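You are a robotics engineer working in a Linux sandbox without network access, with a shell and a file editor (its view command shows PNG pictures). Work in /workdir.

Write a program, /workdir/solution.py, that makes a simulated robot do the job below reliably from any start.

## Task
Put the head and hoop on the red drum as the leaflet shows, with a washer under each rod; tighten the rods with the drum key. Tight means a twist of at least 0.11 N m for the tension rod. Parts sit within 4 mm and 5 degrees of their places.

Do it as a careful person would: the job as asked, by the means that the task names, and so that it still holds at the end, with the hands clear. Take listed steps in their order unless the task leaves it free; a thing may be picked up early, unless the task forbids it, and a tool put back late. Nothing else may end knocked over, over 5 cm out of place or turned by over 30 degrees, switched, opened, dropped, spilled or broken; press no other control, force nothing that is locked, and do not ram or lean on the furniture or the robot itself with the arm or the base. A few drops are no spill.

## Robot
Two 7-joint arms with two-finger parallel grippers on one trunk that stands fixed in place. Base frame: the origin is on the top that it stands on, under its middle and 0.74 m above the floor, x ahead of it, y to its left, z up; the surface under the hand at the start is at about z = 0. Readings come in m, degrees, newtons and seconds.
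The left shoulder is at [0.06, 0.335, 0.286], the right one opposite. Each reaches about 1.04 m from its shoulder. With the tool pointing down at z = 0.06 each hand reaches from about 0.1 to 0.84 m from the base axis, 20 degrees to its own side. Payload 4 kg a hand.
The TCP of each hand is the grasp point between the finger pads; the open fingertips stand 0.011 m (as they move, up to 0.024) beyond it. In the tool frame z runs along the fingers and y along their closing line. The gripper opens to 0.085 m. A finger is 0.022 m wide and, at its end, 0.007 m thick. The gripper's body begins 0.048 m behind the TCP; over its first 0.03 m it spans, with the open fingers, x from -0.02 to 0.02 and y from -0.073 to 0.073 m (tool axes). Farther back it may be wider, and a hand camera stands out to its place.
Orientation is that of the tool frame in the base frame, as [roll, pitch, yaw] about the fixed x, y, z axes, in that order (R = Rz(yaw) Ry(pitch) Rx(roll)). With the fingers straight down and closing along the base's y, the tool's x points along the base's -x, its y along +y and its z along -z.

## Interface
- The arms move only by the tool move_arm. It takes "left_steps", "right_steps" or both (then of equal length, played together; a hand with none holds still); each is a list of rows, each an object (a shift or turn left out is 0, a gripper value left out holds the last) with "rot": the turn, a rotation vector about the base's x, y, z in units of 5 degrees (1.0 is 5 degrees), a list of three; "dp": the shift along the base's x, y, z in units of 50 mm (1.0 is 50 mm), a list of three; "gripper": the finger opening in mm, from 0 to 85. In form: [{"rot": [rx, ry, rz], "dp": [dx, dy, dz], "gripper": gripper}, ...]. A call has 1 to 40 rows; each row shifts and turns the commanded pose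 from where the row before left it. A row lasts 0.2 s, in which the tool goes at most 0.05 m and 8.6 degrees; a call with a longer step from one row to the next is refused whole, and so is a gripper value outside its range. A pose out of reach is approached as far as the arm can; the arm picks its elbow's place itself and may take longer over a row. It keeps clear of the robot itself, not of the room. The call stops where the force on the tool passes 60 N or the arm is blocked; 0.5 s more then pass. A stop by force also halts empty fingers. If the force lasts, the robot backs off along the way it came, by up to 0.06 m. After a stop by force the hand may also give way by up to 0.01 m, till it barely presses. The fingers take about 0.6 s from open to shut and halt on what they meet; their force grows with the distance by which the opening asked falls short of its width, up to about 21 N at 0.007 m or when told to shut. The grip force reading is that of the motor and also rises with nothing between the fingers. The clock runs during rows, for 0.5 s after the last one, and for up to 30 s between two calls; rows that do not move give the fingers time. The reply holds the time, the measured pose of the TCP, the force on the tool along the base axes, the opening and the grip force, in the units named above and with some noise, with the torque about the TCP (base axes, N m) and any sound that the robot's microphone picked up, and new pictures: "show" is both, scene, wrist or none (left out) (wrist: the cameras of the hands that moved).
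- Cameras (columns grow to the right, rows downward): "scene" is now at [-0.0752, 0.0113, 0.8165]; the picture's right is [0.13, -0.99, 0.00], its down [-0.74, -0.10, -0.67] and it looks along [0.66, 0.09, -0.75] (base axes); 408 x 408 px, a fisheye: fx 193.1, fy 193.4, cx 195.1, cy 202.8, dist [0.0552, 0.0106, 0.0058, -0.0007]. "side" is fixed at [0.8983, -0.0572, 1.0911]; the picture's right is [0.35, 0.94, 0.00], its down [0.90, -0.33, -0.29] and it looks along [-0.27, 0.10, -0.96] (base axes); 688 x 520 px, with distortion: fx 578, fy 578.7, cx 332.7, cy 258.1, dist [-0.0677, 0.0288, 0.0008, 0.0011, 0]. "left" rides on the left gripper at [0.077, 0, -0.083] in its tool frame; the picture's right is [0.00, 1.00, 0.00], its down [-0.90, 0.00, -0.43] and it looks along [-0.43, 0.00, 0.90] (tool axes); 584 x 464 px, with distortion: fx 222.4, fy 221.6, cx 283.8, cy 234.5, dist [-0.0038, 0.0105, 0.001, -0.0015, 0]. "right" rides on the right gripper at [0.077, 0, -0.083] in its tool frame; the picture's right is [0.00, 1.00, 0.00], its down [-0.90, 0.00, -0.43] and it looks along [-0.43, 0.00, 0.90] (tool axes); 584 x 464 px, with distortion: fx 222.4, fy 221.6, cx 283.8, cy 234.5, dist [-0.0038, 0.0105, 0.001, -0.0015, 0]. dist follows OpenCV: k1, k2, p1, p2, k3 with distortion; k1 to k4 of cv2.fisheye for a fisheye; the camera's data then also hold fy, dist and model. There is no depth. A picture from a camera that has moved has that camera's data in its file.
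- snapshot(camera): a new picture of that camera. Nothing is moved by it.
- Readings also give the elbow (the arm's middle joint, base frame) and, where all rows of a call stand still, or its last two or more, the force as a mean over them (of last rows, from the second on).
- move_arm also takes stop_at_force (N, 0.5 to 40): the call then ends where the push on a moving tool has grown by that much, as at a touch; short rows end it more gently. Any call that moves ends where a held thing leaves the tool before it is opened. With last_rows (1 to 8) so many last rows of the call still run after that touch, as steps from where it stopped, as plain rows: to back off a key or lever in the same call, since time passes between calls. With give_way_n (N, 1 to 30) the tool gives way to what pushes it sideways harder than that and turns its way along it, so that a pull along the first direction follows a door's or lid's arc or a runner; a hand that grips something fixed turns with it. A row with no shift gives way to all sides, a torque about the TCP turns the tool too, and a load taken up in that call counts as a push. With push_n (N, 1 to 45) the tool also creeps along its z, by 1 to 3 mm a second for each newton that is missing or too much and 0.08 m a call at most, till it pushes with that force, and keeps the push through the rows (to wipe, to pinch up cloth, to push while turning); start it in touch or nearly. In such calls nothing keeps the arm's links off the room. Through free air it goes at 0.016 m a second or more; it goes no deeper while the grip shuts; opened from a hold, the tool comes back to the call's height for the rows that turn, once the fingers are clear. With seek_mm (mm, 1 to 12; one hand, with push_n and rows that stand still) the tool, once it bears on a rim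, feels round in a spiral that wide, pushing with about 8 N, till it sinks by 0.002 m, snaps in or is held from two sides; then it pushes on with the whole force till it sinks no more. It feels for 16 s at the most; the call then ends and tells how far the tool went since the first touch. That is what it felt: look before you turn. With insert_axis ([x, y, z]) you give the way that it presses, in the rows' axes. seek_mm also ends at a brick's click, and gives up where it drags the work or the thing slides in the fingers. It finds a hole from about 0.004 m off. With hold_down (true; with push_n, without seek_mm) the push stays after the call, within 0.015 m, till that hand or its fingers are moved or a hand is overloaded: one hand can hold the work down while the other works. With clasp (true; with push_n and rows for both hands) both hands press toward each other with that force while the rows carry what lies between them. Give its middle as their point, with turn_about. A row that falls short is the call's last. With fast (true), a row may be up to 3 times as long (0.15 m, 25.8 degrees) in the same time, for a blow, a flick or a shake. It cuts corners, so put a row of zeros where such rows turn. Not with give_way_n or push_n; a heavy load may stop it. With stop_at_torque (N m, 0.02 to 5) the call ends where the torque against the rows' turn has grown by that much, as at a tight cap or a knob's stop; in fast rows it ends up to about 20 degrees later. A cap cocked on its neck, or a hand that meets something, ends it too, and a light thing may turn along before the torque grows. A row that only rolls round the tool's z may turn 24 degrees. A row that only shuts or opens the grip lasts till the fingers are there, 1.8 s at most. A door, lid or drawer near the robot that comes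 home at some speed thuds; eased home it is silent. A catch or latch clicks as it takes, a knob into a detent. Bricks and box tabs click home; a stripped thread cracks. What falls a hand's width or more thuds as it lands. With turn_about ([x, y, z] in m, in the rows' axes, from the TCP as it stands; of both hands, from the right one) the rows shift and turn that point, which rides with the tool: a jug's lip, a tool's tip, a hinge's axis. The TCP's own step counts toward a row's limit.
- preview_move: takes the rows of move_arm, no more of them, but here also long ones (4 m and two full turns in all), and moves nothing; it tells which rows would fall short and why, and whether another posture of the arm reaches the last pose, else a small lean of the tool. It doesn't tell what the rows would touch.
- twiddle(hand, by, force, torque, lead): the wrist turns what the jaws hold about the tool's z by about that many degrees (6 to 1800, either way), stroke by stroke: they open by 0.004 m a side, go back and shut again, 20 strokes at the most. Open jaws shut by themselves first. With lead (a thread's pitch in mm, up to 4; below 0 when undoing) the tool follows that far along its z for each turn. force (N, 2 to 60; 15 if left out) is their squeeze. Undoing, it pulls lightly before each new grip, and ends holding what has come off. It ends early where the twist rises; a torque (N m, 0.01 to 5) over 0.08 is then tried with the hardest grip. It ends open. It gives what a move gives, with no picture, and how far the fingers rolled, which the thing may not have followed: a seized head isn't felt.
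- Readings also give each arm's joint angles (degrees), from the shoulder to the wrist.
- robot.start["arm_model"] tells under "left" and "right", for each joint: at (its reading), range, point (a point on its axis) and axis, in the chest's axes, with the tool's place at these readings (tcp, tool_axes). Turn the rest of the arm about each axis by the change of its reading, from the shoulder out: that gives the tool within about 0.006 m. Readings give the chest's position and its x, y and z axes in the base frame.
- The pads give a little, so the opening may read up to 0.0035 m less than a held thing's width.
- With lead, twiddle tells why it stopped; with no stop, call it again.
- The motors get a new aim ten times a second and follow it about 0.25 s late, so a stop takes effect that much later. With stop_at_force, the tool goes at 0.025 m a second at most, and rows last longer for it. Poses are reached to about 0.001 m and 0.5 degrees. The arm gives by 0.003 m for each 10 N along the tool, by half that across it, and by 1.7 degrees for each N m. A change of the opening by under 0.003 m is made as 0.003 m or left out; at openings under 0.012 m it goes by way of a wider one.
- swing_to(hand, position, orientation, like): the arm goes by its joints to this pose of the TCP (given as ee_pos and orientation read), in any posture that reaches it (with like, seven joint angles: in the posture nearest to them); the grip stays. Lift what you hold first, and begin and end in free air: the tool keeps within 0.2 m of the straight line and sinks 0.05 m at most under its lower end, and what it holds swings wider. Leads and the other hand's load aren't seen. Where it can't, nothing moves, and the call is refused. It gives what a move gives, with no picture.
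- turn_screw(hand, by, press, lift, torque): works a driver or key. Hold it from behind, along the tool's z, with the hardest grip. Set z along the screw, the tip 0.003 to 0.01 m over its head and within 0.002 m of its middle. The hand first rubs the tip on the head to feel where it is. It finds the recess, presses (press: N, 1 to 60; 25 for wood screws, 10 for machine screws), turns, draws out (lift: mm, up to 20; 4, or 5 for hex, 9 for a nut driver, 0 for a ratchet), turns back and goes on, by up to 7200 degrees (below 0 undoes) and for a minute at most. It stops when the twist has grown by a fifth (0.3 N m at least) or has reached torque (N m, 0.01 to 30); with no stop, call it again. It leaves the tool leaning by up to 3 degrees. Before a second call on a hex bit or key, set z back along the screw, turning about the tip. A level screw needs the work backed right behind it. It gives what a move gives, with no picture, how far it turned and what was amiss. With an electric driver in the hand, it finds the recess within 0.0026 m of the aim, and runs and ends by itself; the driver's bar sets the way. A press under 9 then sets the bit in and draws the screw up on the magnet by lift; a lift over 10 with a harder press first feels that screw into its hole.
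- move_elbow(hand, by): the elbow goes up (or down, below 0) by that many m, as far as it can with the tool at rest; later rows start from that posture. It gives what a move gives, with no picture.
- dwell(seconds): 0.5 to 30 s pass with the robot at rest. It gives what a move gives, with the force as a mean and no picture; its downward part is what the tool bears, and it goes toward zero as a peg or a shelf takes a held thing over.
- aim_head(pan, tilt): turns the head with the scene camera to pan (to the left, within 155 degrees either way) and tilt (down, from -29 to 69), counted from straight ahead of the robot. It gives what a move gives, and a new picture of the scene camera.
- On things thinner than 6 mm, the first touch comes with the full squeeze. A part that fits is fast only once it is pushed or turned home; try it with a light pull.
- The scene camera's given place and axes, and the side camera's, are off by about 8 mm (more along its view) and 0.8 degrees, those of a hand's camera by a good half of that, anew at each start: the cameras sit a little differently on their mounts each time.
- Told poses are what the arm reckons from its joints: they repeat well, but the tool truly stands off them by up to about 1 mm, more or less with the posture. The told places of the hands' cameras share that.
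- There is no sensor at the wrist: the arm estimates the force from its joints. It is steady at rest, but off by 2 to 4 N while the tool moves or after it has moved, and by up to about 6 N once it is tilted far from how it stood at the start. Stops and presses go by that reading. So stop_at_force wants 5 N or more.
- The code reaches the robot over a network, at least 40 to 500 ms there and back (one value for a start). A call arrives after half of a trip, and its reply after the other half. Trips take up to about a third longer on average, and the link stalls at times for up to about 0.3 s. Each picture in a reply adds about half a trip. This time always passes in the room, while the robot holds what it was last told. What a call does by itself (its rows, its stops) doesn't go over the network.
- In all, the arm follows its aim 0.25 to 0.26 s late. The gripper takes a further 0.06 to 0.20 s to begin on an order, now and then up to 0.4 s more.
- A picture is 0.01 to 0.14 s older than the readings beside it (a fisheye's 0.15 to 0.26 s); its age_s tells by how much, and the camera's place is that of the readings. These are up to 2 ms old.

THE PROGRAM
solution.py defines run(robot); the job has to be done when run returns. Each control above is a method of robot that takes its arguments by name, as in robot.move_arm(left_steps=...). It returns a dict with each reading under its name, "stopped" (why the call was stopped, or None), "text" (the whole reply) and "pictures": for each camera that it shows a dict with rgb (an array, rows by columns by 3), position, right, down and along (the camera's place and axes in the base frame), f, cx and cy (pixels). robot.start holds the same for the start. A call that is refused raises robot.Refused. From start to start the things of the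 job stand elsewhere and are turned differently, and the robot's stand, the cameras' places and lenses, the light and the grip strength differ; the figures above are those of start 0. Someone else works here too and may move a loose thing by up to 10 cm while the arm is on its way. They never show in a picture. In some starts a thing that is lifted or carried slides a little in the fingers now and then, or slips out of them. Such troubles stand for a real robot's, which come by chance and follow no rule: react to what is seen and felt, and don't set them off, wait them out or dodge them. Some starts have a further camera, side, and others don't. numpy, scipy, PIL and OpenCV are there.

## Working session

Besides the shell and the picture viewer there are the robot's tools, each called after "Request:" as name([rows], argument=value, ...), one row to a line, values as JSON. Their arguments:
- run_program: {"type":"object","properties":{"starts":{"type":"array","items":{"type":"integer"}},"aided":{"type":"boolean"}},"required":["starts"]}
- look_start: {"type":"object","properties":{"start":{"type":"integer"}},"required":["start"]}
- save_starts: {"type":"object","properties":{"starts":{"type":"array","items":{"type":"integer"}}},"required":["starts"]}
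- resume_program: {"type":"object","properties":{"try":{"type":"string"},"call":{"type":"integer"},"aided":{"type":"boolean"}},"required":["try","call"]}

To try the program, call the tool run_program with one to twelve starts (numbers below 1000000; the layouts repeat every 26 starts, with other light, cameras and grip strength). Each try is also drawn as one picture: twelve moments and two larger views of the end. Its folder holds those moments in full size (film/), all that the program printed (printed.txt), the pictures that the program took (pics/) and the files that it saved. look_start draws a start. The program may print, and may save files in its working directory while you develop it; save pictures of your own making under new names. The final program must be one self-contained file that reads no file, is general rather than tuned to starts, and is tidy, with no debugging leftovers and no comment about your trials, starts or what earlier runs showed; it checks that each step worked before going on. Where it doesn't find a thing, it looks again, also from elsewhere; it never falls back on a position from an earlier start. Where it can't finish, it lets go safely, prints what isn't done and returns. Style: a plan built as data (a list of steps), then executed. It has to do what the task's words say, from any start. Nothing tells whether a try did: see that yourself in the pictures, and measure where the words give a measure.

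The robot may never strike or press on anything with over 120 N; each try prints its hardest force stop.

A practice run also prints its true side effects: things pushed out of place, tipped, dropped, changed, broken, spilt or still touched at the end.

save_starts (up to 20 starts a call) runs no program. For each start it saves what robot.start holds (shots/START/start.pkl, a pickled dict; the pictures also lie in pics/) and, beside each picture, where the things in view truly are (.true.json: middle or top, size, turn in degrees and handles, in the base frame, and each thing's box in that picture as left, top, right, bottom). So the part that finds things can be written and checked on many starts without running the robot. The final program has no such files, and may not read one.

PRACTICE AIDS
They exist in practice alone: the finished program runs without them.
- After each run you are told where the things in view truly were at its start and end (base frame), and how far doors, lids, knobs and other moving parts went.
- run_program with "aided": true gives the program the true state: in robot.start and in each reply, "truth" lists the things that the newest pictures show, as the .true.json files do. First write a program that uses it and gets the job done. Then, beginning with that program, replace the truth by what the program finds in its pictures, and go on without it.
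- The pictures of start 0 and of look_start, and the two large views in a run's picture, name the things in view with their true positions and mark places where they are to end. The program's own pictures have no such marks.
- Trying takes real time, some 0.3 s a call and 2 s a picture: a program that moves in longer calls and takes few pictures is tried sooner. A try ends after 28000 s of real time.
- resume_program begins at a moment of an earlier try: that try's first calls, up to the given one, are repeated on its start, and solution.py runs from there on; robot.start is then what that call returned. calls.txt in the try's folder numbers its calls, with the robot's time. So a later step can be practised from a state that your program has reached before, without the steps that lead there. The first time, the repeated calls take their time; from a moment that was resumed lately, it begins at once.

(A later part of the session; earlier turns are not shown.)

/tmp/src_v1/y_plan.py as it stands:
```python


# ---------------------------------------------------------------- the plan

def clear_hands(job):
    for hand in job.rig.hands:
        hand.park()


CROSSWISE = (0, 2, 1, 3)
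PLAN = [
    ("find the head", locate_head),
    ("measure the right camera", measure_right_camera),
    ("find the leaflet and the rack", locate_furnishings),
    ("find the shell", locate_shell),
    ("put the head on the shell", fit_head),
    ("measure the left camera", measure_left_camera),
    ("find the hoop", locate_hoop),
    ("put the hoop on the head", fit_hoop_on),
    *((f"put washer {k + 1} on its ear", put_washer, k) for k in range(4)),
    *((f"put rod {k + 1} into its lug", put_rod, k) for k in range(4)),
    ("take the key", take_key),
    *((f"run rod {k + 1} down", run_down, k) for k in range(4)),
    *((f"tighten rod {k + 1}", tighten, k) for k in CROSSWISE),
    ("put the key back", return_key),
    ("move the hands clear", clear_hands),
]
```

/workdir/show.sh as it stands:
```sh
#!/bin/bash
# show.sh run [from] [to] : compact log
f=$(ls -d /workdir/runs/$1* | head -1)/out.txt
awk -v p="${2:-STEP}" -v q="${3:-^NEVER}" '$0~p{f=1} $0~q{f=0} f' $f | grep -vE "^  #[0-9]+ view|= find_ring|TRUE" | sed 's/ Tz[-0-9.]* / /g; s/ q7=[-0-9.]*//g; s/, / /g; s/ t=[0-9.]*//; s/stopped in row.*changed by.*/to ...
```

```bash
cd /workdir; cat src/i_lost.py src/y_plan.py src/z_run.py
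```

```text
# ---------------------------------------------------------------- a part that has slipped from the fingers

SKIN = HEAD_SEAT + HEAD_TALL  # the height of the head's skin on the drum
SHANK, SHAFT = 0.0057, 0.0024
TABLE_END = 0.06  # how far the table goes on behind the rack
MEETING = np.array([0.50, 0.0, 0.26])  # where one hand passes a part to the other


def whole_key(eye):
    return np.vstack([key_shape(eye), post(eye, SHANK, 0.0, KEY_TALL - KEY_WING[2])[14:]])


def whole_rod(eye):
    radius, z = ROD_COLLAR
    return np.vstack([post(eye, SHAFT, 0.0, z - 0.003)[28:], arc(radius, z - 0.0018, 12), arc(radius, z, 12),
                      post(eye, 0.003, z, ROD_LONG)[14:]])


@dataclass
class Grip:
    """Fingers at a point (x, z) of a part, closing along one of its axes or at a slant, which turns the part."""
    point: tuple
    line: int
    width: float
    slant: float = 0.0

    @property
    def opening(self):
        return self.width + 0.014 + 2 * FINGER_HALF * np.tan(np.radians(abs(self.slant)))


@dataclass
class Rest:
    """A way in which a loose part comes to rest."""
    shape: object
    tall: float
    tilt: tuple  # its turn from upright, a rotation vector
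    middle: float  # the height of its middle
    tips: float  # the height at which fingertips pinch it
    grips: list  # the first is the surest


RESTS = {
    WASHER.name: [Rest(washer_shape, WASHER_TALL, (0, 0, 0), 0.004, WASHER.grip, [Grip((0, 0), k, WASHER.width) for k in (0, 1)])],
    ROD.name: [Rest(whole_rod, ROD_LONG, (0, 0, 0), 0.030, ROD.grip, [Grip((0, 0), k, ROD.width) for k in (0, 1)]),
               Rest(whole_rod, ROD_LONG, (87, 0, 0), 0.004, 0.0008,
                    [Grip((0, z), 0, 2 * SHAFT, slant) for z in (0.028, 0.036, 0.016) for slant in (0, 25, -25, 45, -45, 60, -60)]
                    + [Grip((0, 0.030), 2, ROD_LONG)])],
    KEY.name: [Rest(whole_key, KEY_TALL, (0, 0, 0), 0.020, KEY.grip, [Grip((x, 0), 1, KEY.width) for x in (0.0, 0.018, -0.018)]),
               Rest(whole_key, KEY_TALL, (99, 0, 0), 0.0073, 0.0015,
                    [Grip((0, 0.008), 0, 2 * SHANK), Grip((0, 0.035), 0, KEY_WING[0]), Grip((0, 0.020), 2, KEY_TALL),
                     *(Grip((x, 0.0325), 2, KEY_WING[2]) for x in (0.020, -0.020))]),
               Rest(whole_key, KEY_TALL, (0, 53, 0), 0.0165, 0.030,
                    [Grip((-0.008, 0.0325), 1, KEY.width, slant) for slant in (0, 30, -30)])],
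}


@dataclass
class Loose:
    """A part that rests on the table or on the head's skin."""
    rest: Rest
    floor: float
    pose: Pose

    @property
    def middle(self):
        return self.pose.point(self.rest.tall / 2 * UP)

    def outline(self, view):
        outline = self.rest.shape((view.eye - self.pose.at) @ self.pose.axes)
        return np.hstack([self.pose.point(outline[:, :3]), outline[:, 3:] @ self.pose.axes.T])


class Backdrop(View):
    """What a view shows of the bare table or of the head's skin, where bright metal stands out as fine detail."""

    def __init__(self, job, view, floor):
        super().__init__(view.picture, view.pose, view.opening, view.mount)
        if floor:
            bare = self.covered(arc(SHELL_RADIUS, SKIN, centre=job.drum.at))
            bare *= self.covered(placed(arc(*HOOP_INNER_TOP), level(job.drum.at, HOOP_SEAT)))
        else:
            bodies = [np.vstack([arc(radius, z, 48, centre=foot) for z in (0.0, top)]) for foot, radius, top in job.posts()]
            bodies += [np.vstack([job.leaflet_face + shift for shift in 0.007 * heading(np.arange(45, 360, 90))])]
            table = grid((job.rack.at[0] + TABLE_END - 0.3, self.eye[1]), 0.3, 0.05)
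            bare = self.covered(table) * (1 - np.max([self.covered(body) for body in bodies], 0))
        self.open_sight = cv2.erode(self.open_sight * bare, np.ones((5, 5), np.uint8))
        plain = cv2.medianBlur(np.ascontiguousarray(view.picture["rgb"]), 11)
        fine = np.minimum(abs(cv2.GaussianBlur(np.log((self.rgb + 50) / (plain + 50.0)), (0, 0), 0.6).mean(2)), 0.11)
        fine = np.maximum(fine - 2 * np.median(fine) - 0.008, 0).astype(np.float32) * self.open_sight
        if floor:
            cv2.polylines(fine, [np.round(self.project(RING[:, :3] + job.ring)).astype(np.int32)], True, 0.0, 3)
        self.floor, self.detail = floor, 14 * cv2.GaussianBlur(fine, (0, 0), 1.4)

    def covered(self, points):
        hull = cv2.convexHull(self.project(points[:, :3]).astype(np.int32))
        return cv2.fillConvexPoly(np.zeros_like(self.open_sight), hull, 1.0)

    def edges(self, outline, blur=0.7):
        return super().edges(outline, blur) + sample(self.detail, self.project(outline[..., :3]))

    def explained(self, outline):
        """How much of the picture an outline accounts for; what it claims in vain counts against it."""
        _, apart = np.unique(np.round(self.project(outline[:, :3]) / 3), axis=0, return_index=True)
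        return (self.edges(outline[apart]) - 0.25).sum()

    def specks(self):
        """The places below the camera that show the most fine detail, each with how much."""
        points, found = grid(self.eye, 0.16, 0.002, self.floor), []
        busy = sample(self.detail, self.project(points)).reshape(161, 161)
        busy = cv2.GaussianBlur(busy, (0, 0), 6.0).ravel()
        while len(found) < 3 and busy.max() > 0.08:
            found.append((busy.max(), points[busy.argmax()]))
            busy[np.linalg.norm(points - found[-1][1], axis=1) < 0.045] = 0
        return found


def fit_rest(views, rest, place):
    """The likeliest pose, in one way of resting, of a part at about a place."""
    def loose(values):
        axes = turn(values[2] * UP) @ turn(rest.tilt)
        return Loose(rest, place[2], pose_with(rest.tall / 2 * UP, place + level(values, rest.middle), axes))

    def model(values, view):
        return loose(values).outline(view)

    def merit(values):
        return sum(view.explained(model(values, view)) for view in views)
    guesses = [np.r_[search(views, model((0, 0, yaw), views[0])[::2], grid((0, 0), 0.026, 0.002), 1.5)[0][:2], yaw]
               for yaw in range(0, 360 if any(rest.tilt) else 180, 10)]
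    fits = [fit(views, model, guess, (0.001, 0.001, 2.0))[0] for guess in sorted(guesses, key=merit)[-4:]]
    return loose(max(fits, key=merit))


def identify(views, part, place):
    """A loose part at about a place; None if it is not there."""
    loose = max((fit_rest(views, rest, place) for rest in RESTS[part.name]),
                key=lambda loose: sum(view.explained(loose.outline(view)) for view in views))
    return loose if np.mean([view.edges(loose.outline(view)).mean() for view in views]) > 0.45 else None


def look_down(job, hand, eye, swing, floor):
    """A view straight down, from as much higher than `eye` as the hand needs for room."""
    poses = [viewpoint(eye + up * UP, bearing(eye - hand.shoulder) + swing) for up in np.arange(0.0, 0.2, 0.02)]
    pose = max(poses, key=lambda pose: min(job.gaps(pose.point(gripper_points(WIDE_OPEN))).min(), 0.02))
    return Backdrop(job, job.alone(hand).look_from(pose, CRUISE, WIDE_OPEN), floor)


def likely_places(job):
    """The specks on the head's skin, and then those on the table round the drum, the plainest first."""
    over_table = [level(job.drum.at, 0.30) + 0.16 * heading(a) for a in (-120, -60, 0, 60, 120)]
    over_table.insert(3, level(job.slot(0.23), 0.28) + 0.03 * heading(0))
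    for eyes, floor, most in (([level(job.drum.at, 0.33)], SKIN, 2), (over_table, 0.0, 5)):
        specks = [speck for eye in eyes for speck in look_down(job, job.on_side(eye), eye, 0.0, floor).specks()]
        places = []
        for _, place in sorted(specks, key=lambda speck: -speck[0]):
            if all(norm(place - other) > 0.025 for other in places):
                places.append(place)
        yield from places[:most]


def find_loose(job, part):
    """Take a closer look at every likely place, from two sides that the drum does not block."""
    for place in likely_places(job):
        hand, floor = job.on_side(place), place[2]
        free = bearing(place - job.drum.at) + 180 * bool(floor)
        eyes = [level(place, 0.29 if floor else 0.24) + 0.045 * heading(free + a) for a in (65, -65)]
        loose = identify([look_down(job, hand, eye, swing, floor) for eye, swing in zip(eyes, (35, -35))], part, place)
        if loose is not None:
            return loose
    raise Trouble(f"the {part.name} was not found")


class Pinch:
    """A loose part, picked up any way that the room round it allows."""

    def __init__(self, job, loose, hands, grips, leans):
        self.job, self.loose = job, loose
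        ease, self.hand, self.grip, tool = max((self.option(*choice) for choice in product(hands, grips, (90, -90), leans)),
                                                key=lambda option: option[0])
        if ease < -0.003:
            raise Trouble("there is no room to pick a loose part up")
        hand = job.alone(self.hand)
        hand.travel(tool.shifted(0.02 * UP), CRUISE, self.grip.opening)
        hand.settle(tool.shifted(0.008 * UP), fingertip(self.grip.width) * UP)
        hand.feel(hand.aim.shifted((tool.at[2] - hand.pose.at[2]) * UP))
        hand.grip(0.0)
        self.tool, job.pinch = hand.pose, self
        hand.rise(0.03)
        self.check()

    def option(self, hand, grip, swing, lean):
        """How easy a grip is, with the hand, the grip and the tool's pose."""
        job, loose, (x, z) = self.job, self.loose, grip.point
        side = bearing(loose.pose.axes[:, grip.line]) + grip.slant + swing
        low_corner = (0.007 * np.sign(lean), 0.0, fingertip(grip.width))
        tool = pose_with(low_corner, loose.pose.point((x, 0.0, z)), tool_axes(side, lean, side))
        tool = tool.shifted((loose.floor + loose.rest.tips - tool.point(gripper_points(grip.width))[:, 2].min()) * UP)
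        hull = tool.point(gripper_points(grip.opening))
        inside_hoop = HOOP_INNER_TOP[0] - np.linalg.norm((hull - job.drum.at)[:, :2], axis=1)
        ease = min(np.maximum(job.gaps(hull), inside_hoop if loose.floor else -1).min(), hand.spare_reach(tool.shifted(0.03 * UP)), 0.006)
        return ease - 0.00003 * (abs(lean) + abs(grip.slant)) - 0.0001 * norm(tool.at - hand.shoulder), hand, grip, tool

    def check(self):
        if self.hand.opening < 0.002:
            self.job.pinch = None
            raise Trouble("a loose part is not in the fingers")

    def carry(self, axes, foot, height):
        """Bring the part to a pose."""
        part = self.loose.pose
        goal = pose_with((part.at - self.tool.at) @ self.tool.axes, foot, axes @ part.axes.T @ self.tool.axes)
        self.job.alone(self.hand).travel(goal, height)
        self.check()

    def lay_on_head(self):
        """Put the part down on the middle of the skin; one that stood on edge is tipped, so that it falls flat."""
        hand, loose, job = self.hand, self.loose, self.job
        axes = turn(-30 * hand.outward * bool(loose.rest.tilt[1]) * heading(0)) @ turn(-self.tool.side * UP) @ loose.pose.axes
        self.carry(axes, level(job.drum.at, SKIN + loose.rest.middle + 0.02) - axes[:, 2] * loose.rest.tall / 2, CRUISE)
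        hand.feel(hand.aim.shifted(-0.0195 * UP))
        hand.grip(hand.opening + 0.014)
        job.pinch = None
        hand.rise(0.04)

    def pass_to(self, taker, part):
        """Hold the part upright from the side, for the other hand to take from above."""
        giver, yaw = self.hand, 90 - 80 * self.hand.outward
        if abs(giver.opening - self.grip.width) > 0.0025:
            raise Trouble(f"the {part.name} sits askew in the fingers")
        self.carry(turn(yaw * UP), MEETING, 0.3)
        foot = giver.pose.point((self.loose.pose.at - self.tool.at) @ self.tool.axes) + 0.0015 * UP
        taker.travel(part.pose(foot + 0.022 * UP, wrap(yaw, 180)), 0.3, part.opening)
        if seize(self.job, taker, part, foot, wrap(yaw, 180)) is not None:
            self.job.pinch = None
            giver.grip(0.03)
            giver.move(giver.aim.shifted(-0.06 * giver.aim.axes[:, 2]), 0.015)
            giver.park()
        return self.job.held


def retrieve(job, part, hand):
    """Find a part that is not at its place and get it into a hand, by way of the head's skin, where there is room."""
    for _ in range(3):
        loose = find_loose(job, part)
        rest, other = loose.rest, job.right if hand is job.left else job.left
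        if norm(level(loose.middle - job.drum.at)) > 0.06 or rest.tilt[1]:
            Pinch(job, loose, job.rig.hands, rest.grips, (0, 10, -10, 20, -20, 30, -30)).lay_on_head()
        elif rest.tilt[0]:
            Pinch(job, loose, [other], rest.grips[:1], [0]).pass_to(hand, part)
            break
        else:
            side = wrap(bearing(loose.pose.axes[:, 0]), 180)
            take(job, job.alone(hand), part, rest.shape, Spot(loose.pose.at, side), side)
            break
    if job.held is None:
        raise Trouble(f"the {part.name} could not be picked up")
    return job.held


# ---------------------------------------------------------------- the plan

def unwind_arms(job):
    for hand in job.rig.hands:
        hand.unwind()


def clear_hands(job):
    for hand in job.rig.hands:
        hand.park()


TRIES, CROSSWISE = 4, (3, 1, 0, 2)
PLAN = [
    ("ready the arms", unwind_arms),
    ("find the head", locate_head),
    ("measure the right camera", measure_right_camera),
    ("find the leaflet and the rack", locate_furnishings),
    ("put the head on the shell", fit_head),
    ("measure the left camera", measure_left_camera),
    ("put the hoop on the head", fit_hoop_on),
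    *((f"put washer {k + 1} on its ear", put_washer, k) for k in range(4)),
    *((f"put rod {k + 1} into its lug", put_rod, k) for k in range(4)),
    *((f"run rod {k + 1} down", run_down, k) for k in range(4)),
    *((f"tighten rod {k + 1}", tighten, k) for k in CROSSWISE),
    ("put the key back", return_key),
    ("move the hands clear", clear_hands),
]


def free_hands(job):
    """Put down what is clasped, leave the key on its rod, and lift the hands into free air."""
    if job.clasp is not None:
        job.clasp.put_back()
    if job.key_on is not None and job.held is not None:
        leave_key(job)
    if job.held is not None and not job.held.holds():
        job.held = None
    for hand in job.rig.hands:
        hand.braced, hand.aim = False, hand.pose
        if hand.opening < 0.023 and all(load is None or load.hand is not hand for load in (job.held, job.pinch)):
            hand.grip(0.024)
    job.rig.move({hand: hand.within_reach(hand.aim.shifted(max(CRUISE - hand.aim.at[2], 0.0) * UP)) for hand in job.rig.hands}, 0.01)
    if job.pinch is not None:
        job.pinch.lay_on_head()


def recover(job):
    """After trouble: free the hands, and see where the drum is."""
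    free_hands(job)
    unwind_arms(job)
    if len(job.drum_shape) > 1:
        locate_drum(job, job.alone(job.held.hand if job.held else job.right))


def lay_down(job):
    """Set a held small part down on the table, beside the drum."""
    if job.held is not None:
        hand = job.held.hand
        hand.travel(job.held.pose(level(job.drum.at, 0.03) + 0.19 * heading(90 * hand.outward), 0.0), CRUISE)
        job.held.lower(0.0)
        let_go(job)


def attempt(job, name, action, *arguments):
    """Do one step of the plan, trying again after trouble; tell whether it is done."""
    for retry in range(TRIES):
        try:
            if retry:
                recover(job)
            action(job, *arguments)
            return True
        except Trouble as trouble:
            print(f"{name}: {trouble}")
    return False


def give_up(job, steps):
    for action in (free_hands, lay_down, clear_hands):
        try:
            action(job)
        except Trouble as trouble:
            print(f"while letting go: {trouble}")
    print("Not done: " + "; ".join(name for name, *_ in steps))


def run(robot):
    job = Job(robot)
    for number, step in enumerate(PLAN):
        if not attempt(job, *step):
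            return give_up(job, PLAN[number:])
    print("The drum is assembled.")
```

```bash
cd /workdir; cat dev/harness.py dev/s10.py dev/s14.py dev/r1.py
```

```text
# ================= development harness (never part of the final program)
import pickle as _pk, os as _os, time as _time, traceback as _tb, builtins as _bi
_MADE=[0]; _MOST=[1100]; _LONGEST=[4200]; _T0=_time.time()
_OUT=open('out.txt','w'); _VIEWS=[]; _TAG=['']; _N=[0]; _W=[110]; _ROBOT=[None]; _TRUTH=[None]
def dbg(*a):
    _OUT.write(' '.join(str(x) for x in a)+'\n'); _OUT.flush()
def print(*a): dbg('PRINT',*a); _bi.print(*a)
mm=lambda x:np.round(np.array(x)*1000,1).tolist()
class _Proxy:
    def __init__(s,r): s._r=r; s.start=r.start; s.Refused=r.Refused
    def __getattr__(s,n):
        f=getattr(s._r,n)
        def g(**k):
            _N[0]+=1; _MADE[0]+=1
            if _MADE[0]>_MOST[0] or _time.time()-_T0>_LONGEST[0]: raise RuntimeError('harness limit')
            r=f(**k)
            if r.get('truth') is not None: _TRUTH[0]=r['truth']
            if n!='snapshot':
                hs=[h for h in('left','right') if h+'_steps' in k or k.get('hand')==h or n=='dwell']
                ex=[l for l in r['text'].split('\n') if not l.startswith(('time','left_','right_','chest','head pan','left joints','right joints'))]
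                dbg(f"  #{_N[0]} t={r['time']} {n if n!='move_arm' else len(k.get('left_steps') or k.get('right_steps'))}",*[f"{h[0]} {mm(r[h+'_ee_pos'])} {r[h+'_orientation']} F{r[h+'_contact_force']} Tz{r[h+'_ft_torque'][2]} w{r[h+'_grip_width']*1000:.1f} q7={r[h+'_joint angles'][6]}" for h in hs],('>> '+' | '.join(e[:_W[0]] for e in ex)) if ex else '')
            return r
        return g
_look0=Hand.look
def _look(self):
    v=_look0(self)
    _VIEWS.append(dict(tag=_TAG[0],n=_N[0],cam=self.name,pic=v.picture,at=v.pose.at,axes=v.pose.axes,opening=v.opening,mount=self.mount.copy(),truth=_TRUTH[0]))
    dbg(f'  #{_N[0]} view {len(_VIEWS)-1} {self.name}')
    return v
Hand.look=_look
def _save():
    for k in range(0,len(_VIEWS),40): _pk.dump(_VIEWS[k:k+40],open(f'log{k//40}.pkl','wb'))
def true(name): return [t for t in (_TRUTH[0] or []) if t['name']==name]
def _tr(names=('drum shell','drum head','drum hoop')):
    T=_ROBOT[0].snapshot(camera='scene').get('truth') or []
    dbg('   TRUE',*[f"{t['name'][5:]} {t['centre']} y{t['yaw']} t{t['tilt']};" for t in T if t['name'] in names])
def _trace(name):
    f=globals()[name]
    def g(*a,**k):
        r=f(*a,**k); dbg('   =',name,_fmt(r)); return r
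    globals()[name]=g
def _fmt(r):
    if isinstance(r,Spot): return f'Spot({mm(r.at)},{r.yaw:.2f},{np.round(r.tilt,2).tolist()})'
    if isinstance(r,tuple): return '('+', '.join(_fmt(x) for x in r)+')'
    if isinstance(r,np.ndarray): return str(mm(r))
    if isinstance(r,float): return f'{r:.4g}'
    return str(r)
for _n in ('find_ring','find_shell','find_turn','refit_hoop','find_hoop','find_leaflet','find_rack','solve_mount','choose_clasp','with_ears','resting_hoop'): _trace(_n)
def _dump(job,index):
    rig=job.rig; robot=rig.robot; rig.robot=None; rd=rig.readings; rig.readings={k:v for k,v in rd.items() if k!='pictures'}
    import copyreg
    try: _pk.dump(_flat(job),open(f'state_{index:02d}_{_N[0]}.pkl','wb'))
    finally: rig.robot=robot; rig.readings=rd
def _flat(o):
    if isinstance(o,Hand): return ('Hand',o.name)
    if isinstance(o,Job): return dict(job={k:_flat(v) for k,v in vars(o).items() if k not in('rig','left','right')},hands={h.name:{k:_flat(v) for k,v in vars(h).items() if k!='rig'} for h in o.rig.hands})
    if hasattr(o,'__dataclass_fields__'): return ('DC',type(o).__name__,{k:_flat(v) for k,v in vars(o).items()})
    if isinstance(o,list): return [_flat(x) for x in o]
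    if isinstance(o,dict): return {k:_flat(v) for k,v in o.items()}
    return o
def _unflat(o,job):
    if isinstance(o,tuple) and o and isinstance(o[0],str) and o[0]=='Hand': return getattr(job,o[1])
    if isinstance(o,tuple) and o and isinstance(o[0],str) and o[0]=='DC': return globals()[o[1]](**{k:_unflat(v,job) for k,v in o[2].items()})
    if isinstance(o,list): return [_unflat(x,job) for x in o]
    if isinstance(o,dict): return {k:_unflat(v,job) for k,v in o.items()}
    return o
def _restore(robot,path):
    import glob as _g
    path=_g.glob(path)[0]; st=_pk.load(open(path,'rb')); _N[0]=int(path[:-4].split('_')[-1])
    s0=_pk.load(open('/workdir/shots/0/start.pkl','rb')); robot.start=dict(robot.start); robot.start.setdefault('arm_model',s0['arm_model'])
    job=Job(robot)
    for k,v in st['job'].items(): setattr(job,k,_unflat(v,job))
    for h in job.rig.hands:
        for k,v in st['hands'][h.name].items(): setattr(h,k,_unflat(v,job))
    return job
_locate0=locate
def locate(views,shape,guess,reach=0.005,least=0.25):
    r=_locate0(views,shape,guess,reach,-9)
    m=agreement(views,lambda v:r.put(shape(turn(-r.yaw*UP)@(v.eye-r.at))))
    d=r.at-guess.at
    dbg(f'   = {shape.__name__} {mm(r.at)} d(rad,tan)={mm([d@heading(guess.yaw),d@heading(guess.yaw+90)])} match {m:.2f} view {len(_VIEWS)-1}')
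    _VIEWS[-1].setdefault('fits',[]).append((shape.__name__,guess.at,guess.yaw,r.at,m))
    return r if m>least else None
def _small():
    T=_ROBOT[0].snapshot(camera='scene').get('truth') or []
    dbg('   TRUE',*[f"{t['name'].split()[-1]} {t['centre']} y{t['yaw']} t{t['tilt']};" for t in T if t['name'].startswith(('drum','sleeved','tension')) and not (abs(t['centre'][0]-.694)<.002 or abs(t['centre'][0]-.644)<.002 and t['centre'][2]<.06)])
_flat0=_flat; _unflat0=_unflat
def _flat(o):
    if isinstance(o,Grasp): return ('Grasp',o.hand.name,o.part.name,o.tip)
    return _flat0(o)
def _unflat(o,job):
    if isinstance(o,tuple) and o and isinstance(o[0],str) and o[0]=='Grasp':
        h=getattr(job,o[1]); g=Grasp(h,globals()[o[2].upper()],h.pose.at); g.tip=o[3]; return g
    return _unflat0(o,job)
def _rodtruth(hand,at):
    T=_ROBOT[0].snapshot(camera=hand.name).get('truth') or []
    return [(t['name'][:3],t['centre'],t['yaw'],t['tilt']) for t in T if t['name'] in('tension rod','sleeved washer','drum key') and norm(level(np.array(t['centre'])-at))<0.02]
_thread0=thread_rod
def thread_rod(grasp,axis,side,swing):
    r=_thread0(grasp,axis,side,swing); dbg('THREAD',grasp.hand.name,mm(swing@turn(side*UP))[:2],r,f'z{grasp.foot[2]*1e3:.1f}',_rodtruth(grasp.hand,axis)); return r
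_firm0=Grasp.firm
def _firm(self):
    hand=self.hand; P=[]; p0=hand.rig.play; across=hand.aim.axes[:,1]
    def play(*a,**k): r=p0(*a,**k); P.append(hand.pose.at@across); return r
    hand.rig.play=play
    try: r=_firm0(self)
    finally: del hand.rig.play
    dbg('FIRM',f'{(P[0]-P[1])*1e3:.1f}'); return r
Grasp.firm=_firm
_rest0=resting_hoop
def resting_hoop(views,guess):
    origin, = search(views, HOOP, grid(guess, 0.006, 0.001, guess[2]), 1.0)
    shift, match = fit(views, lambda values, view: placed(HOOP, origin + level(values)), (0, 0), (0.001, 0.001), (0.7,))
    dbg('FLAT',mm(origin+level(shift)),f'{match:.2f}'); return _rest0(views,guess)
_release0=Strokes.release
def _release(self):
    w=self.hand.opening; t=_release0(self); dbg('TWIST',f'{self.rod.turned:.0f} {t:.2f} w{w*1000:.1f}'); return t
Strokes.release=_release
def _go(job,first=0,last=99):
    t0=_time.time()
    try:
        for i,(name,f,*a) in enumerate(PLAN):
            if not first<=i<=last: continue
            _TAG[0]=f.__name__; dbg('STEP',i,name,f'real {_time.time()-t0:.0f} robot {job.rig.readings["time"]}')
            if not attempt(job,name,f,*a): dbg('GAVEUP',name); _wreck(job); give_up(job,PLAN[i:]); break
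            if f in(fit_hoop_on,clear_hands) or i==14: _small()
            _dump(job,i)
    except Exception:
        dbg('FAIL',_tb.format_exc())
    _save()
def _wreck(job):
    _TAG[0]='wreck'; _small()
    for h in job.rig.hands: h.look()
def run(robot):
    _MOST[0]=1100; _LONGEST[0]=4200
    robot=_ROBOT[0]=_Proxy(robot); _go(Job(robot))
_SLIP=[None]; _JOB=[None]
def _T(hand,names=('tension rod','drum key','sleeved washer')):
    return [t for t in (_ROBOT[0].snapshot(camera=hand.name).get('truth') or []) if t['name'] in names]
def _s(T): return [(t['name'][-3:],t['centre'],t['yaw'],t['tilt']) for t in T]
_travel0=Hand.travel
def _travel(self,goal,height=0.0,opening=None,then=()):
    job=_JOB[0]
    if _SLIP[0] and job.held is not None and job.held.hand is self and job.held.part.name==_SLIP[0][0] and job.key_on is None and job.pinch is None and norm(level(goal.at-self.aim.at))>0.065:
        name,mode,u,a=_SLIP[0]; _SLIP[0]=None; g=job.held
        if mode=='fall':
            way=self.route(goal,height); n=int(u*(len(way)-1)); way=way[:n+4]+[way[:n+4][-1]]*3
            poses=[self.aim]+way; rows=[row(q.at-p.at,rotvec(q.axes@p.axes.T)) for p,q in zip(poses,poses[1:])]
            rows[max(n-1,0)]['gripper']=g.part.width*1000+9; self.aim=way[-1]; job.rig.call('move_arm',**{self.name+'_steps':rows})
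            dbg('DROP',name,mode,n,'near',mm(way[min(n,len(way)-1)].at))
        else:
            spots=[level(job.drum.at,SKIN)+(0.02+0.055*u)*heading(a)] if mode!='table' else [level(job.drum.at)+(0.15+0.05*u)*heading(self.outward*(60+a/9))]
            side=90*self.outward
            tilt={'edge':turn(-50*heading(side+90)),'flat':turn(45*heading(side)),'table':turn(40*heading(side-90*self.outward+90*self.outward))}[mode]
            p=g.pose(spots[0],side); foot=spots[0]+({'edge':0.007}.get(mode,0.03))*UP
            if mode=='table': tilt=turn(-35*self.outward*heading(0)); p=g.pose(spots[0],0.0)
            _travel0(self,pose_with(g.tip,foot,tilt@p.axes),0.25)
            self.grip(0.04); dbg('DROP',name,mode,mm(foot)); self.rise(0.06)
        self.grip(0.0); raise Trouble('forced slip')
    return _travel0(self,goal,height,opening,then)
Hand.travel=_travel
_ident0=identify
def identify(views,part,place):
    t0=_time.time()
    lo=max((fit_rest(views,rest,place) for rest in RESTS[part.name]),key=lambda l:sum(v.explained(l.outline(v)) for v in views))
    m=np.mean([v.edges(lo.outline(v)).mean() for v in views])
    T=[t for t in (_TRUTH[0] or []) if t['name'].endswith(part.name) and norm(np.array(t['centre'])-place)<0.05]
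    dbg('IDENT',part.name,'at',mm(place),f'{m:.2f}',lo.rest.tilt,mm(lo.middle),f'h{bearing(lo.pose.axes[:,0]):.0f}','true',_s(T),f'view {len(_VIEWS)-1} {_time.time()-t0:.0f}s')
    _VIEWS[-1]['ident']=(part.name,place,m)
    return lo if m>0.45 else None
_pinch0=Pinch.__init__
def _pinch(self,job,loose,hands,grips,leans):
    _pinch0(self,job,loose,hands,grips,leans)
    dbg('PINCH',self.hand.name,self.grip,f'lean {norm(side_and_lean(self.tool.axes)[1]):.0f} w{self.hand.opening*1e3:.1f}')
Pinch.__init__=_pinch
_retr0=retrieve
def retrieve(job,part,hand):
    tag=_TAG[0]; _TAG[0]='retrieve'; dbg('RETRIEVE',part.name,hand.name,f'real {_time.time()-_T0:.0f}')
    try: g=_retr0(job,part,hand)
    finally: _TAG[0]=tag
    T=[t for t in _T(g.hand) if norm(np.array(t['centre'])-g.foot)<0.04]
    dbg('GOT',part.name,'foot',mm(g.foot),f'w{g.hand.opening*1e3:.1f}',_s(T),f'real {_time.time()-_T0:.0f}'); return g
def _visit(job,k): Strokes(job,k)
def _drops(job,first=0):
    rng=np.random.default_rng(int(job.drum.yaw*100)%1000)
    w=int(rng.integers(4)) if rng.random()<0.35 else -1; r=rng.permutation(4)[:2]
    steps=[(7+k,f'washer {k}',put_washer,k,('washer','fall',rng.random(),0) if k==w else None) for k in range(4)]
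    steps+=[(11+k,f'rod {k}',put_rod,k,('rod','fall',rng.random()*(0.45 if k==r[0] else 1),0) if k in r else None) for k in range(4)]
    modes=['fall','fall',str(rng.choice(['edge','flat'])),str(rng.choice(['table','fall']))]; rng.shuffle(modes)
    steps+=[(15+k,f'key {k}',_visit,k,('key',modes[k],rng.random(),rng.uniform(0,360))) for k in range(4)]
    for i,name,f,k,slip in steps:
        if i<first or f is put_rod and k not in job.washers or f is _visit and k not in job.rods: continue
        _TAG[0]=f.__name__; dbg('STEP',i,name,f'real {_time.time()-_T0:.0f} robot {job.rig.readings["time"]}'); _SLIP[0]=slip
        if not attempt(job,name,f,k):
            dbg('GAVEUP',name); _wreck(job); give_up(job,[])
            if f is _visit: return
        _SLIP[0]=None; _dump(job,i)
    dbg('STEP 23 back'); attempt(job,'back',return_key); clear_hands(job); dbg('STEP 25 end',f'real {_time.time()-_T0:.0f}')
def run(robot):
    _MOST[0]=1500; _LONGEST[0]=5400
    robot=_ROBOT[0]=_Proxy(robot); job=_JOB[0]=Job(robot)
    try:
        for i,(name,f,*a) in enumerate(PLAN[:7]):
            _TAG[0]=f.__name__; dbg('STEP',i,name,f'real {_time.time()-_T0:.0f} robot {job.rig.readings["time"]}')
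            if not attempt(job,name,f,*a): dbg('GAVEUP',name); _save(); return
        _dump(job,6); _drops(job)
    except Exception: dbg('FAIL',_tb.format_exc())
    _save()
def run(robot):
    _MOST[0]=1100; _LONGEST[0]=4200
    robot=_ROBOT[0]=_Proxy(robot); job=_restore(robot,'/workdir/runs/040_start18/state_14_*.pkl'); _go(job,15)
```

```bash
cd /workdir; W=220 ./show.sh 043_start26 "STEP 4 " "STEP 7 "; ls runs/043_start26 | head -40
```

```text
STEP 4 put the head on the shell real 66 robot 50.2
  #26 8 r [493.0 -95.4 227.0] [-179.9 -25.5 67.1] F[0.8 1.3 0.1] w85.3 
  #28 14 r [464.5 -39.3 227.9] [180.0 -25.7 -12.8] F[0.6 -1.0 -0.2] w85.3 
   = find_shell [511.3 -50.4 0.0]
   = find_turn (34.61 0.7382)
   = choose_clasp (155 -15)
  #30 29 r [675.3 -350.3 116.1] [179.9 -15.0 154.9] F[0.9 1.0 -0.3] w40.0 
  #31 24 l [444.6 -240.5 116.2] [180.0 -14.8 -24.9] F[0.2 1.0 1.6] w40.5 
  #33 10 l [444.4 -240.7 68.2] [180.0 -14.9 -24.9] F[-0.9 1.3 1.9] w40.5 r [674.9 -348.6 69.0] [179.9 -15.0 154.9] F[0.7 -0.9 0.2] w40.0 
  #34 4 l [450.4 -244.2 66.8] [-179.9 -14.4 -25.0] F[-7.7 3.9 2.3] w40.8 r [667.4 -346.4 71.1] [179.9 -14.6 154.9] F[6.7 -2.4 -0.9] w40.0 
  #35 dwell l [450.4 -244.2 66.8] [-179.9 -14.5 -25.0] F[-7.7 4.0 2.2] w40.8 r [667.4 -346.5 71.1] [179.9 -14.6 154.9] F[6.4 -2.4 -0.8] w40.0 
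  #36 1 l [450.6 -245.2 66.5] [-179.9 -14.4 -25.0] F[-9.3 6.0 3.0] w40.8 r [667.4 -346.9 71.0] [179.9 -14.4 154.9] F[8.3 -4.1 0.2] w40.0 
  #37 dwell l [450.7 -245.2 66.5] [-179.9 -14.4 -24.9] F[-9.3 5.7 3.2] w40.8 r [667.4 -346.9 71.1] [179.9 -14.4 154.9] F[8.3 -4.2 0.2] w40.0 
  #38 1 l [450.8 -245.3 66.4] [-179.9 -14.3 -25.0] F[-10.6 6.6 3.5] w40.8 r [667.2 -347.2 71.1] [179.9 -14.3 154.9] F[9.9 -5.3 0.3] w40.5 
  #39 dwell l [450.8 -245.3 66.3] [-179.9 -14.3 -25.0] F[-10.7 6.6 3.3] w40.8 r [667.1 -347.3 71.4] [179.9 -14.3 154.9] F[9.8 -5.1 0.3] w40.5 
  #40 12 l [450.3 -244.9 133.1] [-179.9 -14.1 -25.1] F[-8.7 7.4 0.0] w40.8 r [666.6 -347.0 138.4] [179.9 -14.3 155.0] F[9.7 -4.1 -0.8] w40.5 
  #41 dwell l [450.3 -244.9 133.1] [-179.9 -14.1 -25.1] F[-8.7 7.5 -0.1] w40.8 r [666.6 -347.0 138.3] [179.9 -14.4 155.0] F[9.6 -4.1 -0.6] w40.5 
  #42 24 l [422.4 26.9 135.7] [-179.9 -14.3 -40.0] F[-4.8 7.3 2.2] w40.8 r [604.5 -128.1 139.3] [179.9 -14.5 139.9] F[8.3 -7.0 0.3] w40.0 
  #43 dwell l [422.4 26.9 135.7] [-179.9 -14.3 -40.0] F[-4.7 7.3 2.2] w40.8 r [604.5 -128.2 139.3] [179.9 -14.5 139.9] F[8.4 -7.0 0.4] w40.0 
  #45 5 l [420.7 27.0 135.5] [-179.9 -14.3 -40.1] F[-4.7 7.2 2.4] w40.8 r [602.7 -128.3 139.6] [179.9 -14.5 139.9] F[9.3 -7.7 -0.4] w40.0 
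  #47 18 l [420.8 27.7 92.9] [-179.9 -14.4 -40.1] F[-6.9 8.5 2.5] w40.8 r [602.9 -127.7 96.4] [-180.0 -14.4 139.8] F[6.6 -5.5 1.2] w40.0 
  #48 5 l [412.4 33.2 94.0] [-180.0 -15.0 -39.9] F[-1.1 0.8 1.5] w40.5 r [610.6 -132.3 95.5] [-179.9 -14.9 139.9] F[0.4 1.4 -0.3] w40.0 
  #49 4 l [412.3 33.7 144.6] [-179.9 -15.0 -40.0] F[-2.5 2.2 0.5] w40.5 r [610.2 -131.0 146.4] [-180.0 -14.9 140.0] F[1.0 0.0 -0.9] w40.0 
  #50 dwell l [412.2 33.7 144.1] [-179.9 -15.0 -39.9] F[-2.5 2.2 0.5] w40.5 r [610.2 -131.5 145.7] [-179.9 -14.9 139.9] F[1.1 -0.2 -1.1] w40.0 
STEP 5 measure the left camera real 154 robot 110.6
  #52 24 r [449.7 -420.1 281.8] [180.0 0.0 -0.1] F[0.0 1.2 -0.1] w40.0 
  #53 21 l [510.0 -49.2 201.6] [180.0 -0.1 59.6] F[-0.2 4.4 2.1] w85.3 
  #55 15 l [510.4 -49.6 201.6] [179.9 -0.1 -40.2] F[-0.6 1.2 0.6] w85.3 
  #57 15 l [509.7 -49.2 201.6] [-179.9 -0.1 -140.3] F[-1.1 0.0 1.0] w85.3 
  #59 4 l [509.8 -48.9 146.3] [-179.9 -0.1 -140.3] F[-1.2 1.2 0.6] w85.3 
  #61 15 l [509.8 -49.9 146.7] [179.8 0.0 -40.2] F[-0.5 1.4 0.3] w85.3 
  #63 4 l [463.9 -10.7 171.5] [179.8 0.0 -40.3] F[0.8 -0.1 -0.1] w85.3 
  #65 15 l [509.6 -49.6 147.2] [-180.0 0.1 59.5] F[-2.0 1.4 1.8] w85.3 
  #67 4 l [480.5 -101.3 171.4] [-179.9 0.1 59.5] F[-1.1 1.1 0.7] w85.3 
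  #69 5 l [525.1 -23.8 171.9] [-180.0 0.1 59.5] F[-0.8 -0.6 2.6] w85.3 
   = solve_mount ([0.0 -4.1 -2.5 3.4 -1.0 -6.8] [510.2 -49.8 101.5])
STEP 6 put the hoop on the head real 195 robot 147.4
  #71 19 l [427.8 231.2 331.8] [-180.0 -25.8 -20.0] F[-1.2 -0.1 2.2] w85.3 
   = find_hoop [556.6 313.2 0.0]
  #73 13 l [514.6 286.4 162.2] [179.9 -25.3 32.2] F[-2.4 0.8 3.7] w85.3 
  #75 20 l [523.1 348.4 161.8] [179.7 -25.6 -47.3] F[-1.4 0.1 2.7] w85.3 
   = find_turn (50.59 0.4767)
   = choose_clasp (100 -15.98)
  #77 17 l [534.4 438.0 69.3] [179.9 -15.2 -80.0] F[-2.6 3.0 1.6] w40.5 
  #78 25 r [578.2 186.9 69.1] [-179.9 -14.8 100.0] F[0.3 0.9 0.4] w40.0 
   = resting_hoop Spot([556.8 312.6 0.0],0.00,[0.0 0.0])
  #81 7 l [535.0 438.3 37.2] [179.9 -15.2 -80.0] F[-1.3 0.3 2.3] w40.5 r [578.4 186.3 36.1] [-179.9 -14.8 100.0] F[0.8 1.0 1.1] w40.0 
  #82 4 l [536.5 432.0 37.4] [180.0 -14.8 -79.6] F[-2.4 7.0 -0.2] w40.8 r [578.3 193.1 36.4] [-179.8 -14.4 100.0] F[1.5 -6.1 1.0] w40.0 
  #83 dwell l [536.5 432.0 37.4] [180.0 -14.8 -79.5] F[-2.3 6.7 -0.4] w40.8 r [578.3 193.1 36.4] [-179.8 -14.4 100.1] F[1.4 -6.1 1.2] w40.0 
  #84 1 l [536.4 431.9 37.4] [-180.0 -14.6 -79.5] F[-1.7 9.3 -0.2] w40.8 r [578.4 193.2 36.4] [-179.8 -14.3 100.1] F[1.2 -8.6 1.9] w40.5 
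  #85 dwell l [536.4 431.9 37.4] [-180.0 -14.6 -79.5] F[-1.6 9.2 -0.5] w40.8 r [578.4 193.2 36.4] [-179.8 -14.3 100.1] F[1.2 -8.4 2.1] w40.5 
  #86 1 l [536.6 431.9 37.4] [-180.0 -14.5 -79.5] F[-2.8 10.8 -0.3] w40.8 r [578.7 193.3 36.3] [-179.7 -14.2 100.1] F[0.7 -10.4 1.9] w40.5 
  #87 dwell l [536.6 431.9 37.5] [-180.0 -14.5 -79.5] F[-2.7 10.8 -0.2] w40.8 r [578.7 193.4 36.3] [-179.7 -14.2 100.1] F[0.8 -10.4 1.9] w40.5 
  #88 18 l [537.1 431.8 156.9] [-180.0 -14.4 -79.5] F[-2.2 10.2 -1.4] w40.8 r [578.8 193.3 152.5] [-179.8 -13.9 100.1] F[1.6 -9.5 -3.0] w40.0 
  #89 dwell l [537.2 431.8 156.9] [-180.0 -14.4 -79.5] F[-2.0 10.2 -1.4] w40.8 r [578.8 193.3 152.5] [-179.8 -13.9 100.1] F[1.7 -9.5 -3.1] w40.0 
  #90 34 l [523.3 70.4 159.1] [180.0 -14.3 -95.6] F[3.1 14.1 0.2] w40.8 r [495.8 -169.8 157.5] [179.9 -14.2 84.1] F[-1.5 -8.9 -1.8] w40.0 
  #91 dwell l [523.3 70.5 159.1] [180.0 -14.3 -95.6] F[3.1 14.2 0.2] w40.8 r [495.8 -169.8 157.6] [179.9 -14.2 84.1] F[-1.5 -8.7 -1.8] w40.0 
   = refit_hoop Spot([508.9 -49.1 122.1],0.00,[0.45 1.78])
   = find_turn (33.66 0.478)
   = with_ears Spot([508.9 -49.1 122.1],33.66,[0.45 1.78])
  #94 6 l [524.1 69.2 145.0] [-178.9 -14.2 -95.3] F[1.1 11.6 0.8] w40.8 r [499.4 -171.4 143.8] [179.1 -14.0 85.0] F[-1.8 -8.8 0.0] w40.0 
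   = refit_hoop Spot([511.5 -51.0 108.1],0.00,[0.69 0.47])
   = find_turn (34.03 0.3395)
   = with_ears Spot([511.5 -51.0 108.1],34.03,[0.69 0.47])
  #97 11 l [523.4 69.1 123.9] [-179.0 -14.5 -95.3] F[0.1 11.3 6.3] w40.0 r [499.1 -171.3 122.7] [179.1 -14.2 84.7] F[-0.3 -9.4 0.3] w40.0 
  #98 5 l [523.1 77.1 122.6] [-178.9 -15.2 -95.7] F[0.9 -1.2 1.7] w40.0 r [498.2 -179.8 122.3] [178.9 -14.8 84.9] F[1.5 1.5 -0.3] w40.0 
  #99 4 l [523.1 76.7 173.0] [-178.9 -15.1 -95.7] F[-1.2 1.5 0.5] w40.0 r [498.6 -180.2 172.4] [178.8 -14.8 84.9] F[1.2 0.0 -2.4] w40.0 
  #100 dwell l [523.1 76.8 173.1] [-178.9 -15.2 -95.7] F[-1.3 1.6 0.6] w40.0 r [497.7 -179.9 172.9] [178.9 -14.8 84.9] F[2.0 0.2 -2.2] w40.0 
   = resting_hoop Spot([513.1 -49.1 84.7],0.00,[0.0 0.0])
   = find_turn (33.13 0.2181)
   = with_ears Spot([513.1 -49.1 84.7],33.13,[0.0 0.0])
   = choose_clasp (85 1.483)
  #103 5 r [500.1 -176.8 153.9] [179.9 -14.9 85.1] F[-0.8 -0.5 1.7] w40.0 
  #104 5 l [524.0 78.6 154.6] [-180.0 -15.1 -94.9] F[-1.2 2.5 2.1] w40.0 
   = resting_hoop Spot([513.4 -49.8 84.7],0.00,[0.0 0.0])
  #107 7 l [523.6 77.7 123.6] [-180.0 -15.1 -94.9] F[-2.2 1.1 0.6] w40.0 r [502.2 -177.4 121.6] [180.0 -14.8 85.1] F[1.7 -0.1 1.3] w40.0 
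  #108 4 l [523.9 70.7 122.1] [180.0 -14.7 -94.9] F[-1.3 6.5 -1.2] w40.0 r [503.1 -170.4 120.6] [180.0 -14.5 85.2] F[0.8 -4.6 -0.5] w40.0 
  #109 dwell l [524.0 70.6 122.2] [180.0 -14.6 -94.9] F[-1.1 6.5 -1.2] w40.0 r [503.1 -170.4 120.7] [180.0 -14.5 85.2] F[0.7 -4.5 -0.5] w40.0 
  #110 1 l [524.7 70.6 121.3] [180.0 -14.4 -94.9] F[-1.5 9.7 -1.2] w40.0 r [502.7 -170.1 120.2] [180.0 -14.3 85.2] F[0.0 -8.1 -0.5] w40.0 
  #111 dwell l [524.7 70.5 121.1] [180.0 -14.4 -94.9] F[-1.7 9.5 -1.3] w40.0 r [502.8 -170.1 120.3] [180.0 -14.3 85.2] F[0.0 -8.1 -0.4] w40.0 
  #112 1 l [525.1 70.5 121.2] [180.0 -14.3 -94.9] F[-1.9 11.5 -1.1] w40.0 r [503.1 -170.0 120.4] [180.0 -14.2 85.2] F[-0.3 -12.0 -0.4] w40.0 
  #113 dwell l [525.2 70.6 121.3] [180.0 -14.3 -95.0] F[-1.8 11.4 -1.2] w40.0 r [503.0 -169.9 120.2] [180.0 -14.1 85.2] F[-0.3 -11.9 -0.4] w40.0 
  #114 8 l [525.1 71.0 156.8] [-180.0 -14.2 -94.8] F[1.3 11.1 -1.6] w40.0 r [504.2 -169.7 156.0] [180.0 -14.1 85.2] F[-1.1 -9.2 -3.8] w40.0 
  #115 dwell l [525.1 71.0 156.8] [-180.0 -14.2 -94.8] F[1.3 11.0 -1.5] w40.0 r [504.1 -169.7 155.9] [180.0 -14.1 85.2] F[-1.1 -9.2 -3.8] w40.0 
  #116 5 l [518.6 69.9 157.3] [179.7 -14.4 -93.5] F[2.0 10.7 0.1] w40.0 r [503.5 -171.4 156.5] [-180.0 -14.4 86.3] F[-0.8 -10.4 -1.7] w40.0 
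  #117 dwell l [518.6 69.9 157.3] [179.7 -14.4 -93.5] F[2.2 10.9 0.0] w40.0 r [503.5 -171.4 156.5] [-180.0 -14.4 86.3] F[-0.8 -10.1 -1.8] w40.0 
   = refit_hoop Spot([507.9 -49.6 122.2],0.00,[0.67 3.66])
   = find_turn (34.8 0.4434)
   = with_ears Spot([507.9 -49.6 122.2],34.80,[0.67 3.66])
  #120 6 l [520.6 69.1 143.1] [-177.5 -14.3 -94.2] F[-0.9 12.4 -0.1] w40.0 r [504.3 -171.8 143.3] [177.6 -13.8 86.9] F[-0.2 -10.2 -0.2] w40.0 
   = refit_hoop Spot([510.3 -50.7 107.7],0.00,[-0.22 2.2])
   = find_turn (34.48 0.4096)
   = with_ears Spot([510.3 -50.7 107.7],34.48,[-0.22 2.2])
  #123 5 l [520.0 69.4 144.3] [-176.0 -14.3 -94.4] F[-0.4 12.3 -1.7] w40.0 r [504.0 -172.0 143.6] [176.0 -14.2 87.3] F[0.0 -9.8 -1.3] w40.0 
   = refit_hoop Spot([510.8 -50.8 108.4],0.00,[0.76 1.15])
   = find_turn (34.53 0.3865)
   = with_ears Spot([510.8 -50.8 108.4],34.53,[0.76 1.15])
  #126 5 l [519.8 70.1 143.2] [-175.2 -14.6 -94.5] F[-0.4 11.6 -1.3] w40.0 r [504.5 -171.3 144.4] [175.2 -13.5 87.6] F[-0.1 -10.2 -1.2] w40.0 
   = refit_hoop Spot([511.5 -49.9 108.2],0.00,[-0.3 0.83])
   = find_turn (34.74 0.4586)
   = with_ears Spot([511.5 -49.9 108.2],34.74,[-0.3 0.83])
  #129 11 l [519.8 69.5 126.3] [-175.3 -14.8 -94.6] F[-1.8 3.3 1.7] w40.0 r [504.9 -171.7 123.2] [175.2 -13.5 87.5] F[0.3 0.0 1.5] w40.0 >> touch
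  #130 6 l [520.6 84.5 126.8] [-175.2 -14.8 -94.6] F[-2.2 -0.4 -0.5] w40.0 r [503.9 -186.6 123.4] [175.2 -13.6 87.4] F[-1.0 2.4 -0.4] w40.0 
  #131 4 l [520.9 84.7 177.2] [-175.2 -14.8 -94.6] F[-0.1 1.0 1.2] w40.0 r [503.8 -186.6 173.4] [175.1 -13.6 87.4] F[1.1 0.3 -1.8] w40.0 
  #132 dwell l [520.7 84.5 176.8] [-175.3 -14.8 -94.6] F[-0.6 0.8 0.9] w40.0 r [503.6 -186.5 173.2] [175.2 -13.6 87.4] F[1.2 0.3 -1.8] w40.0 
   = resting_hoop Spot([513.3 -49.4 84.7],0.00,[0.0 0.0])
   = find_turn (34.19 0.2201)
   = with_ears Spot([513.3 -49.4 84.7],34.19,[0.0 0.0])
calls.txt
film
film.png
log0.pkl
log1.pkl
log2.pkl
out.txt
pics
printed.txt
solution.py
state_06_134.pkl
state_07_154.pkl
state_08_173.pkl
state_09_191.pkl
state_10_208.pkl
state_11_228.pkl
```

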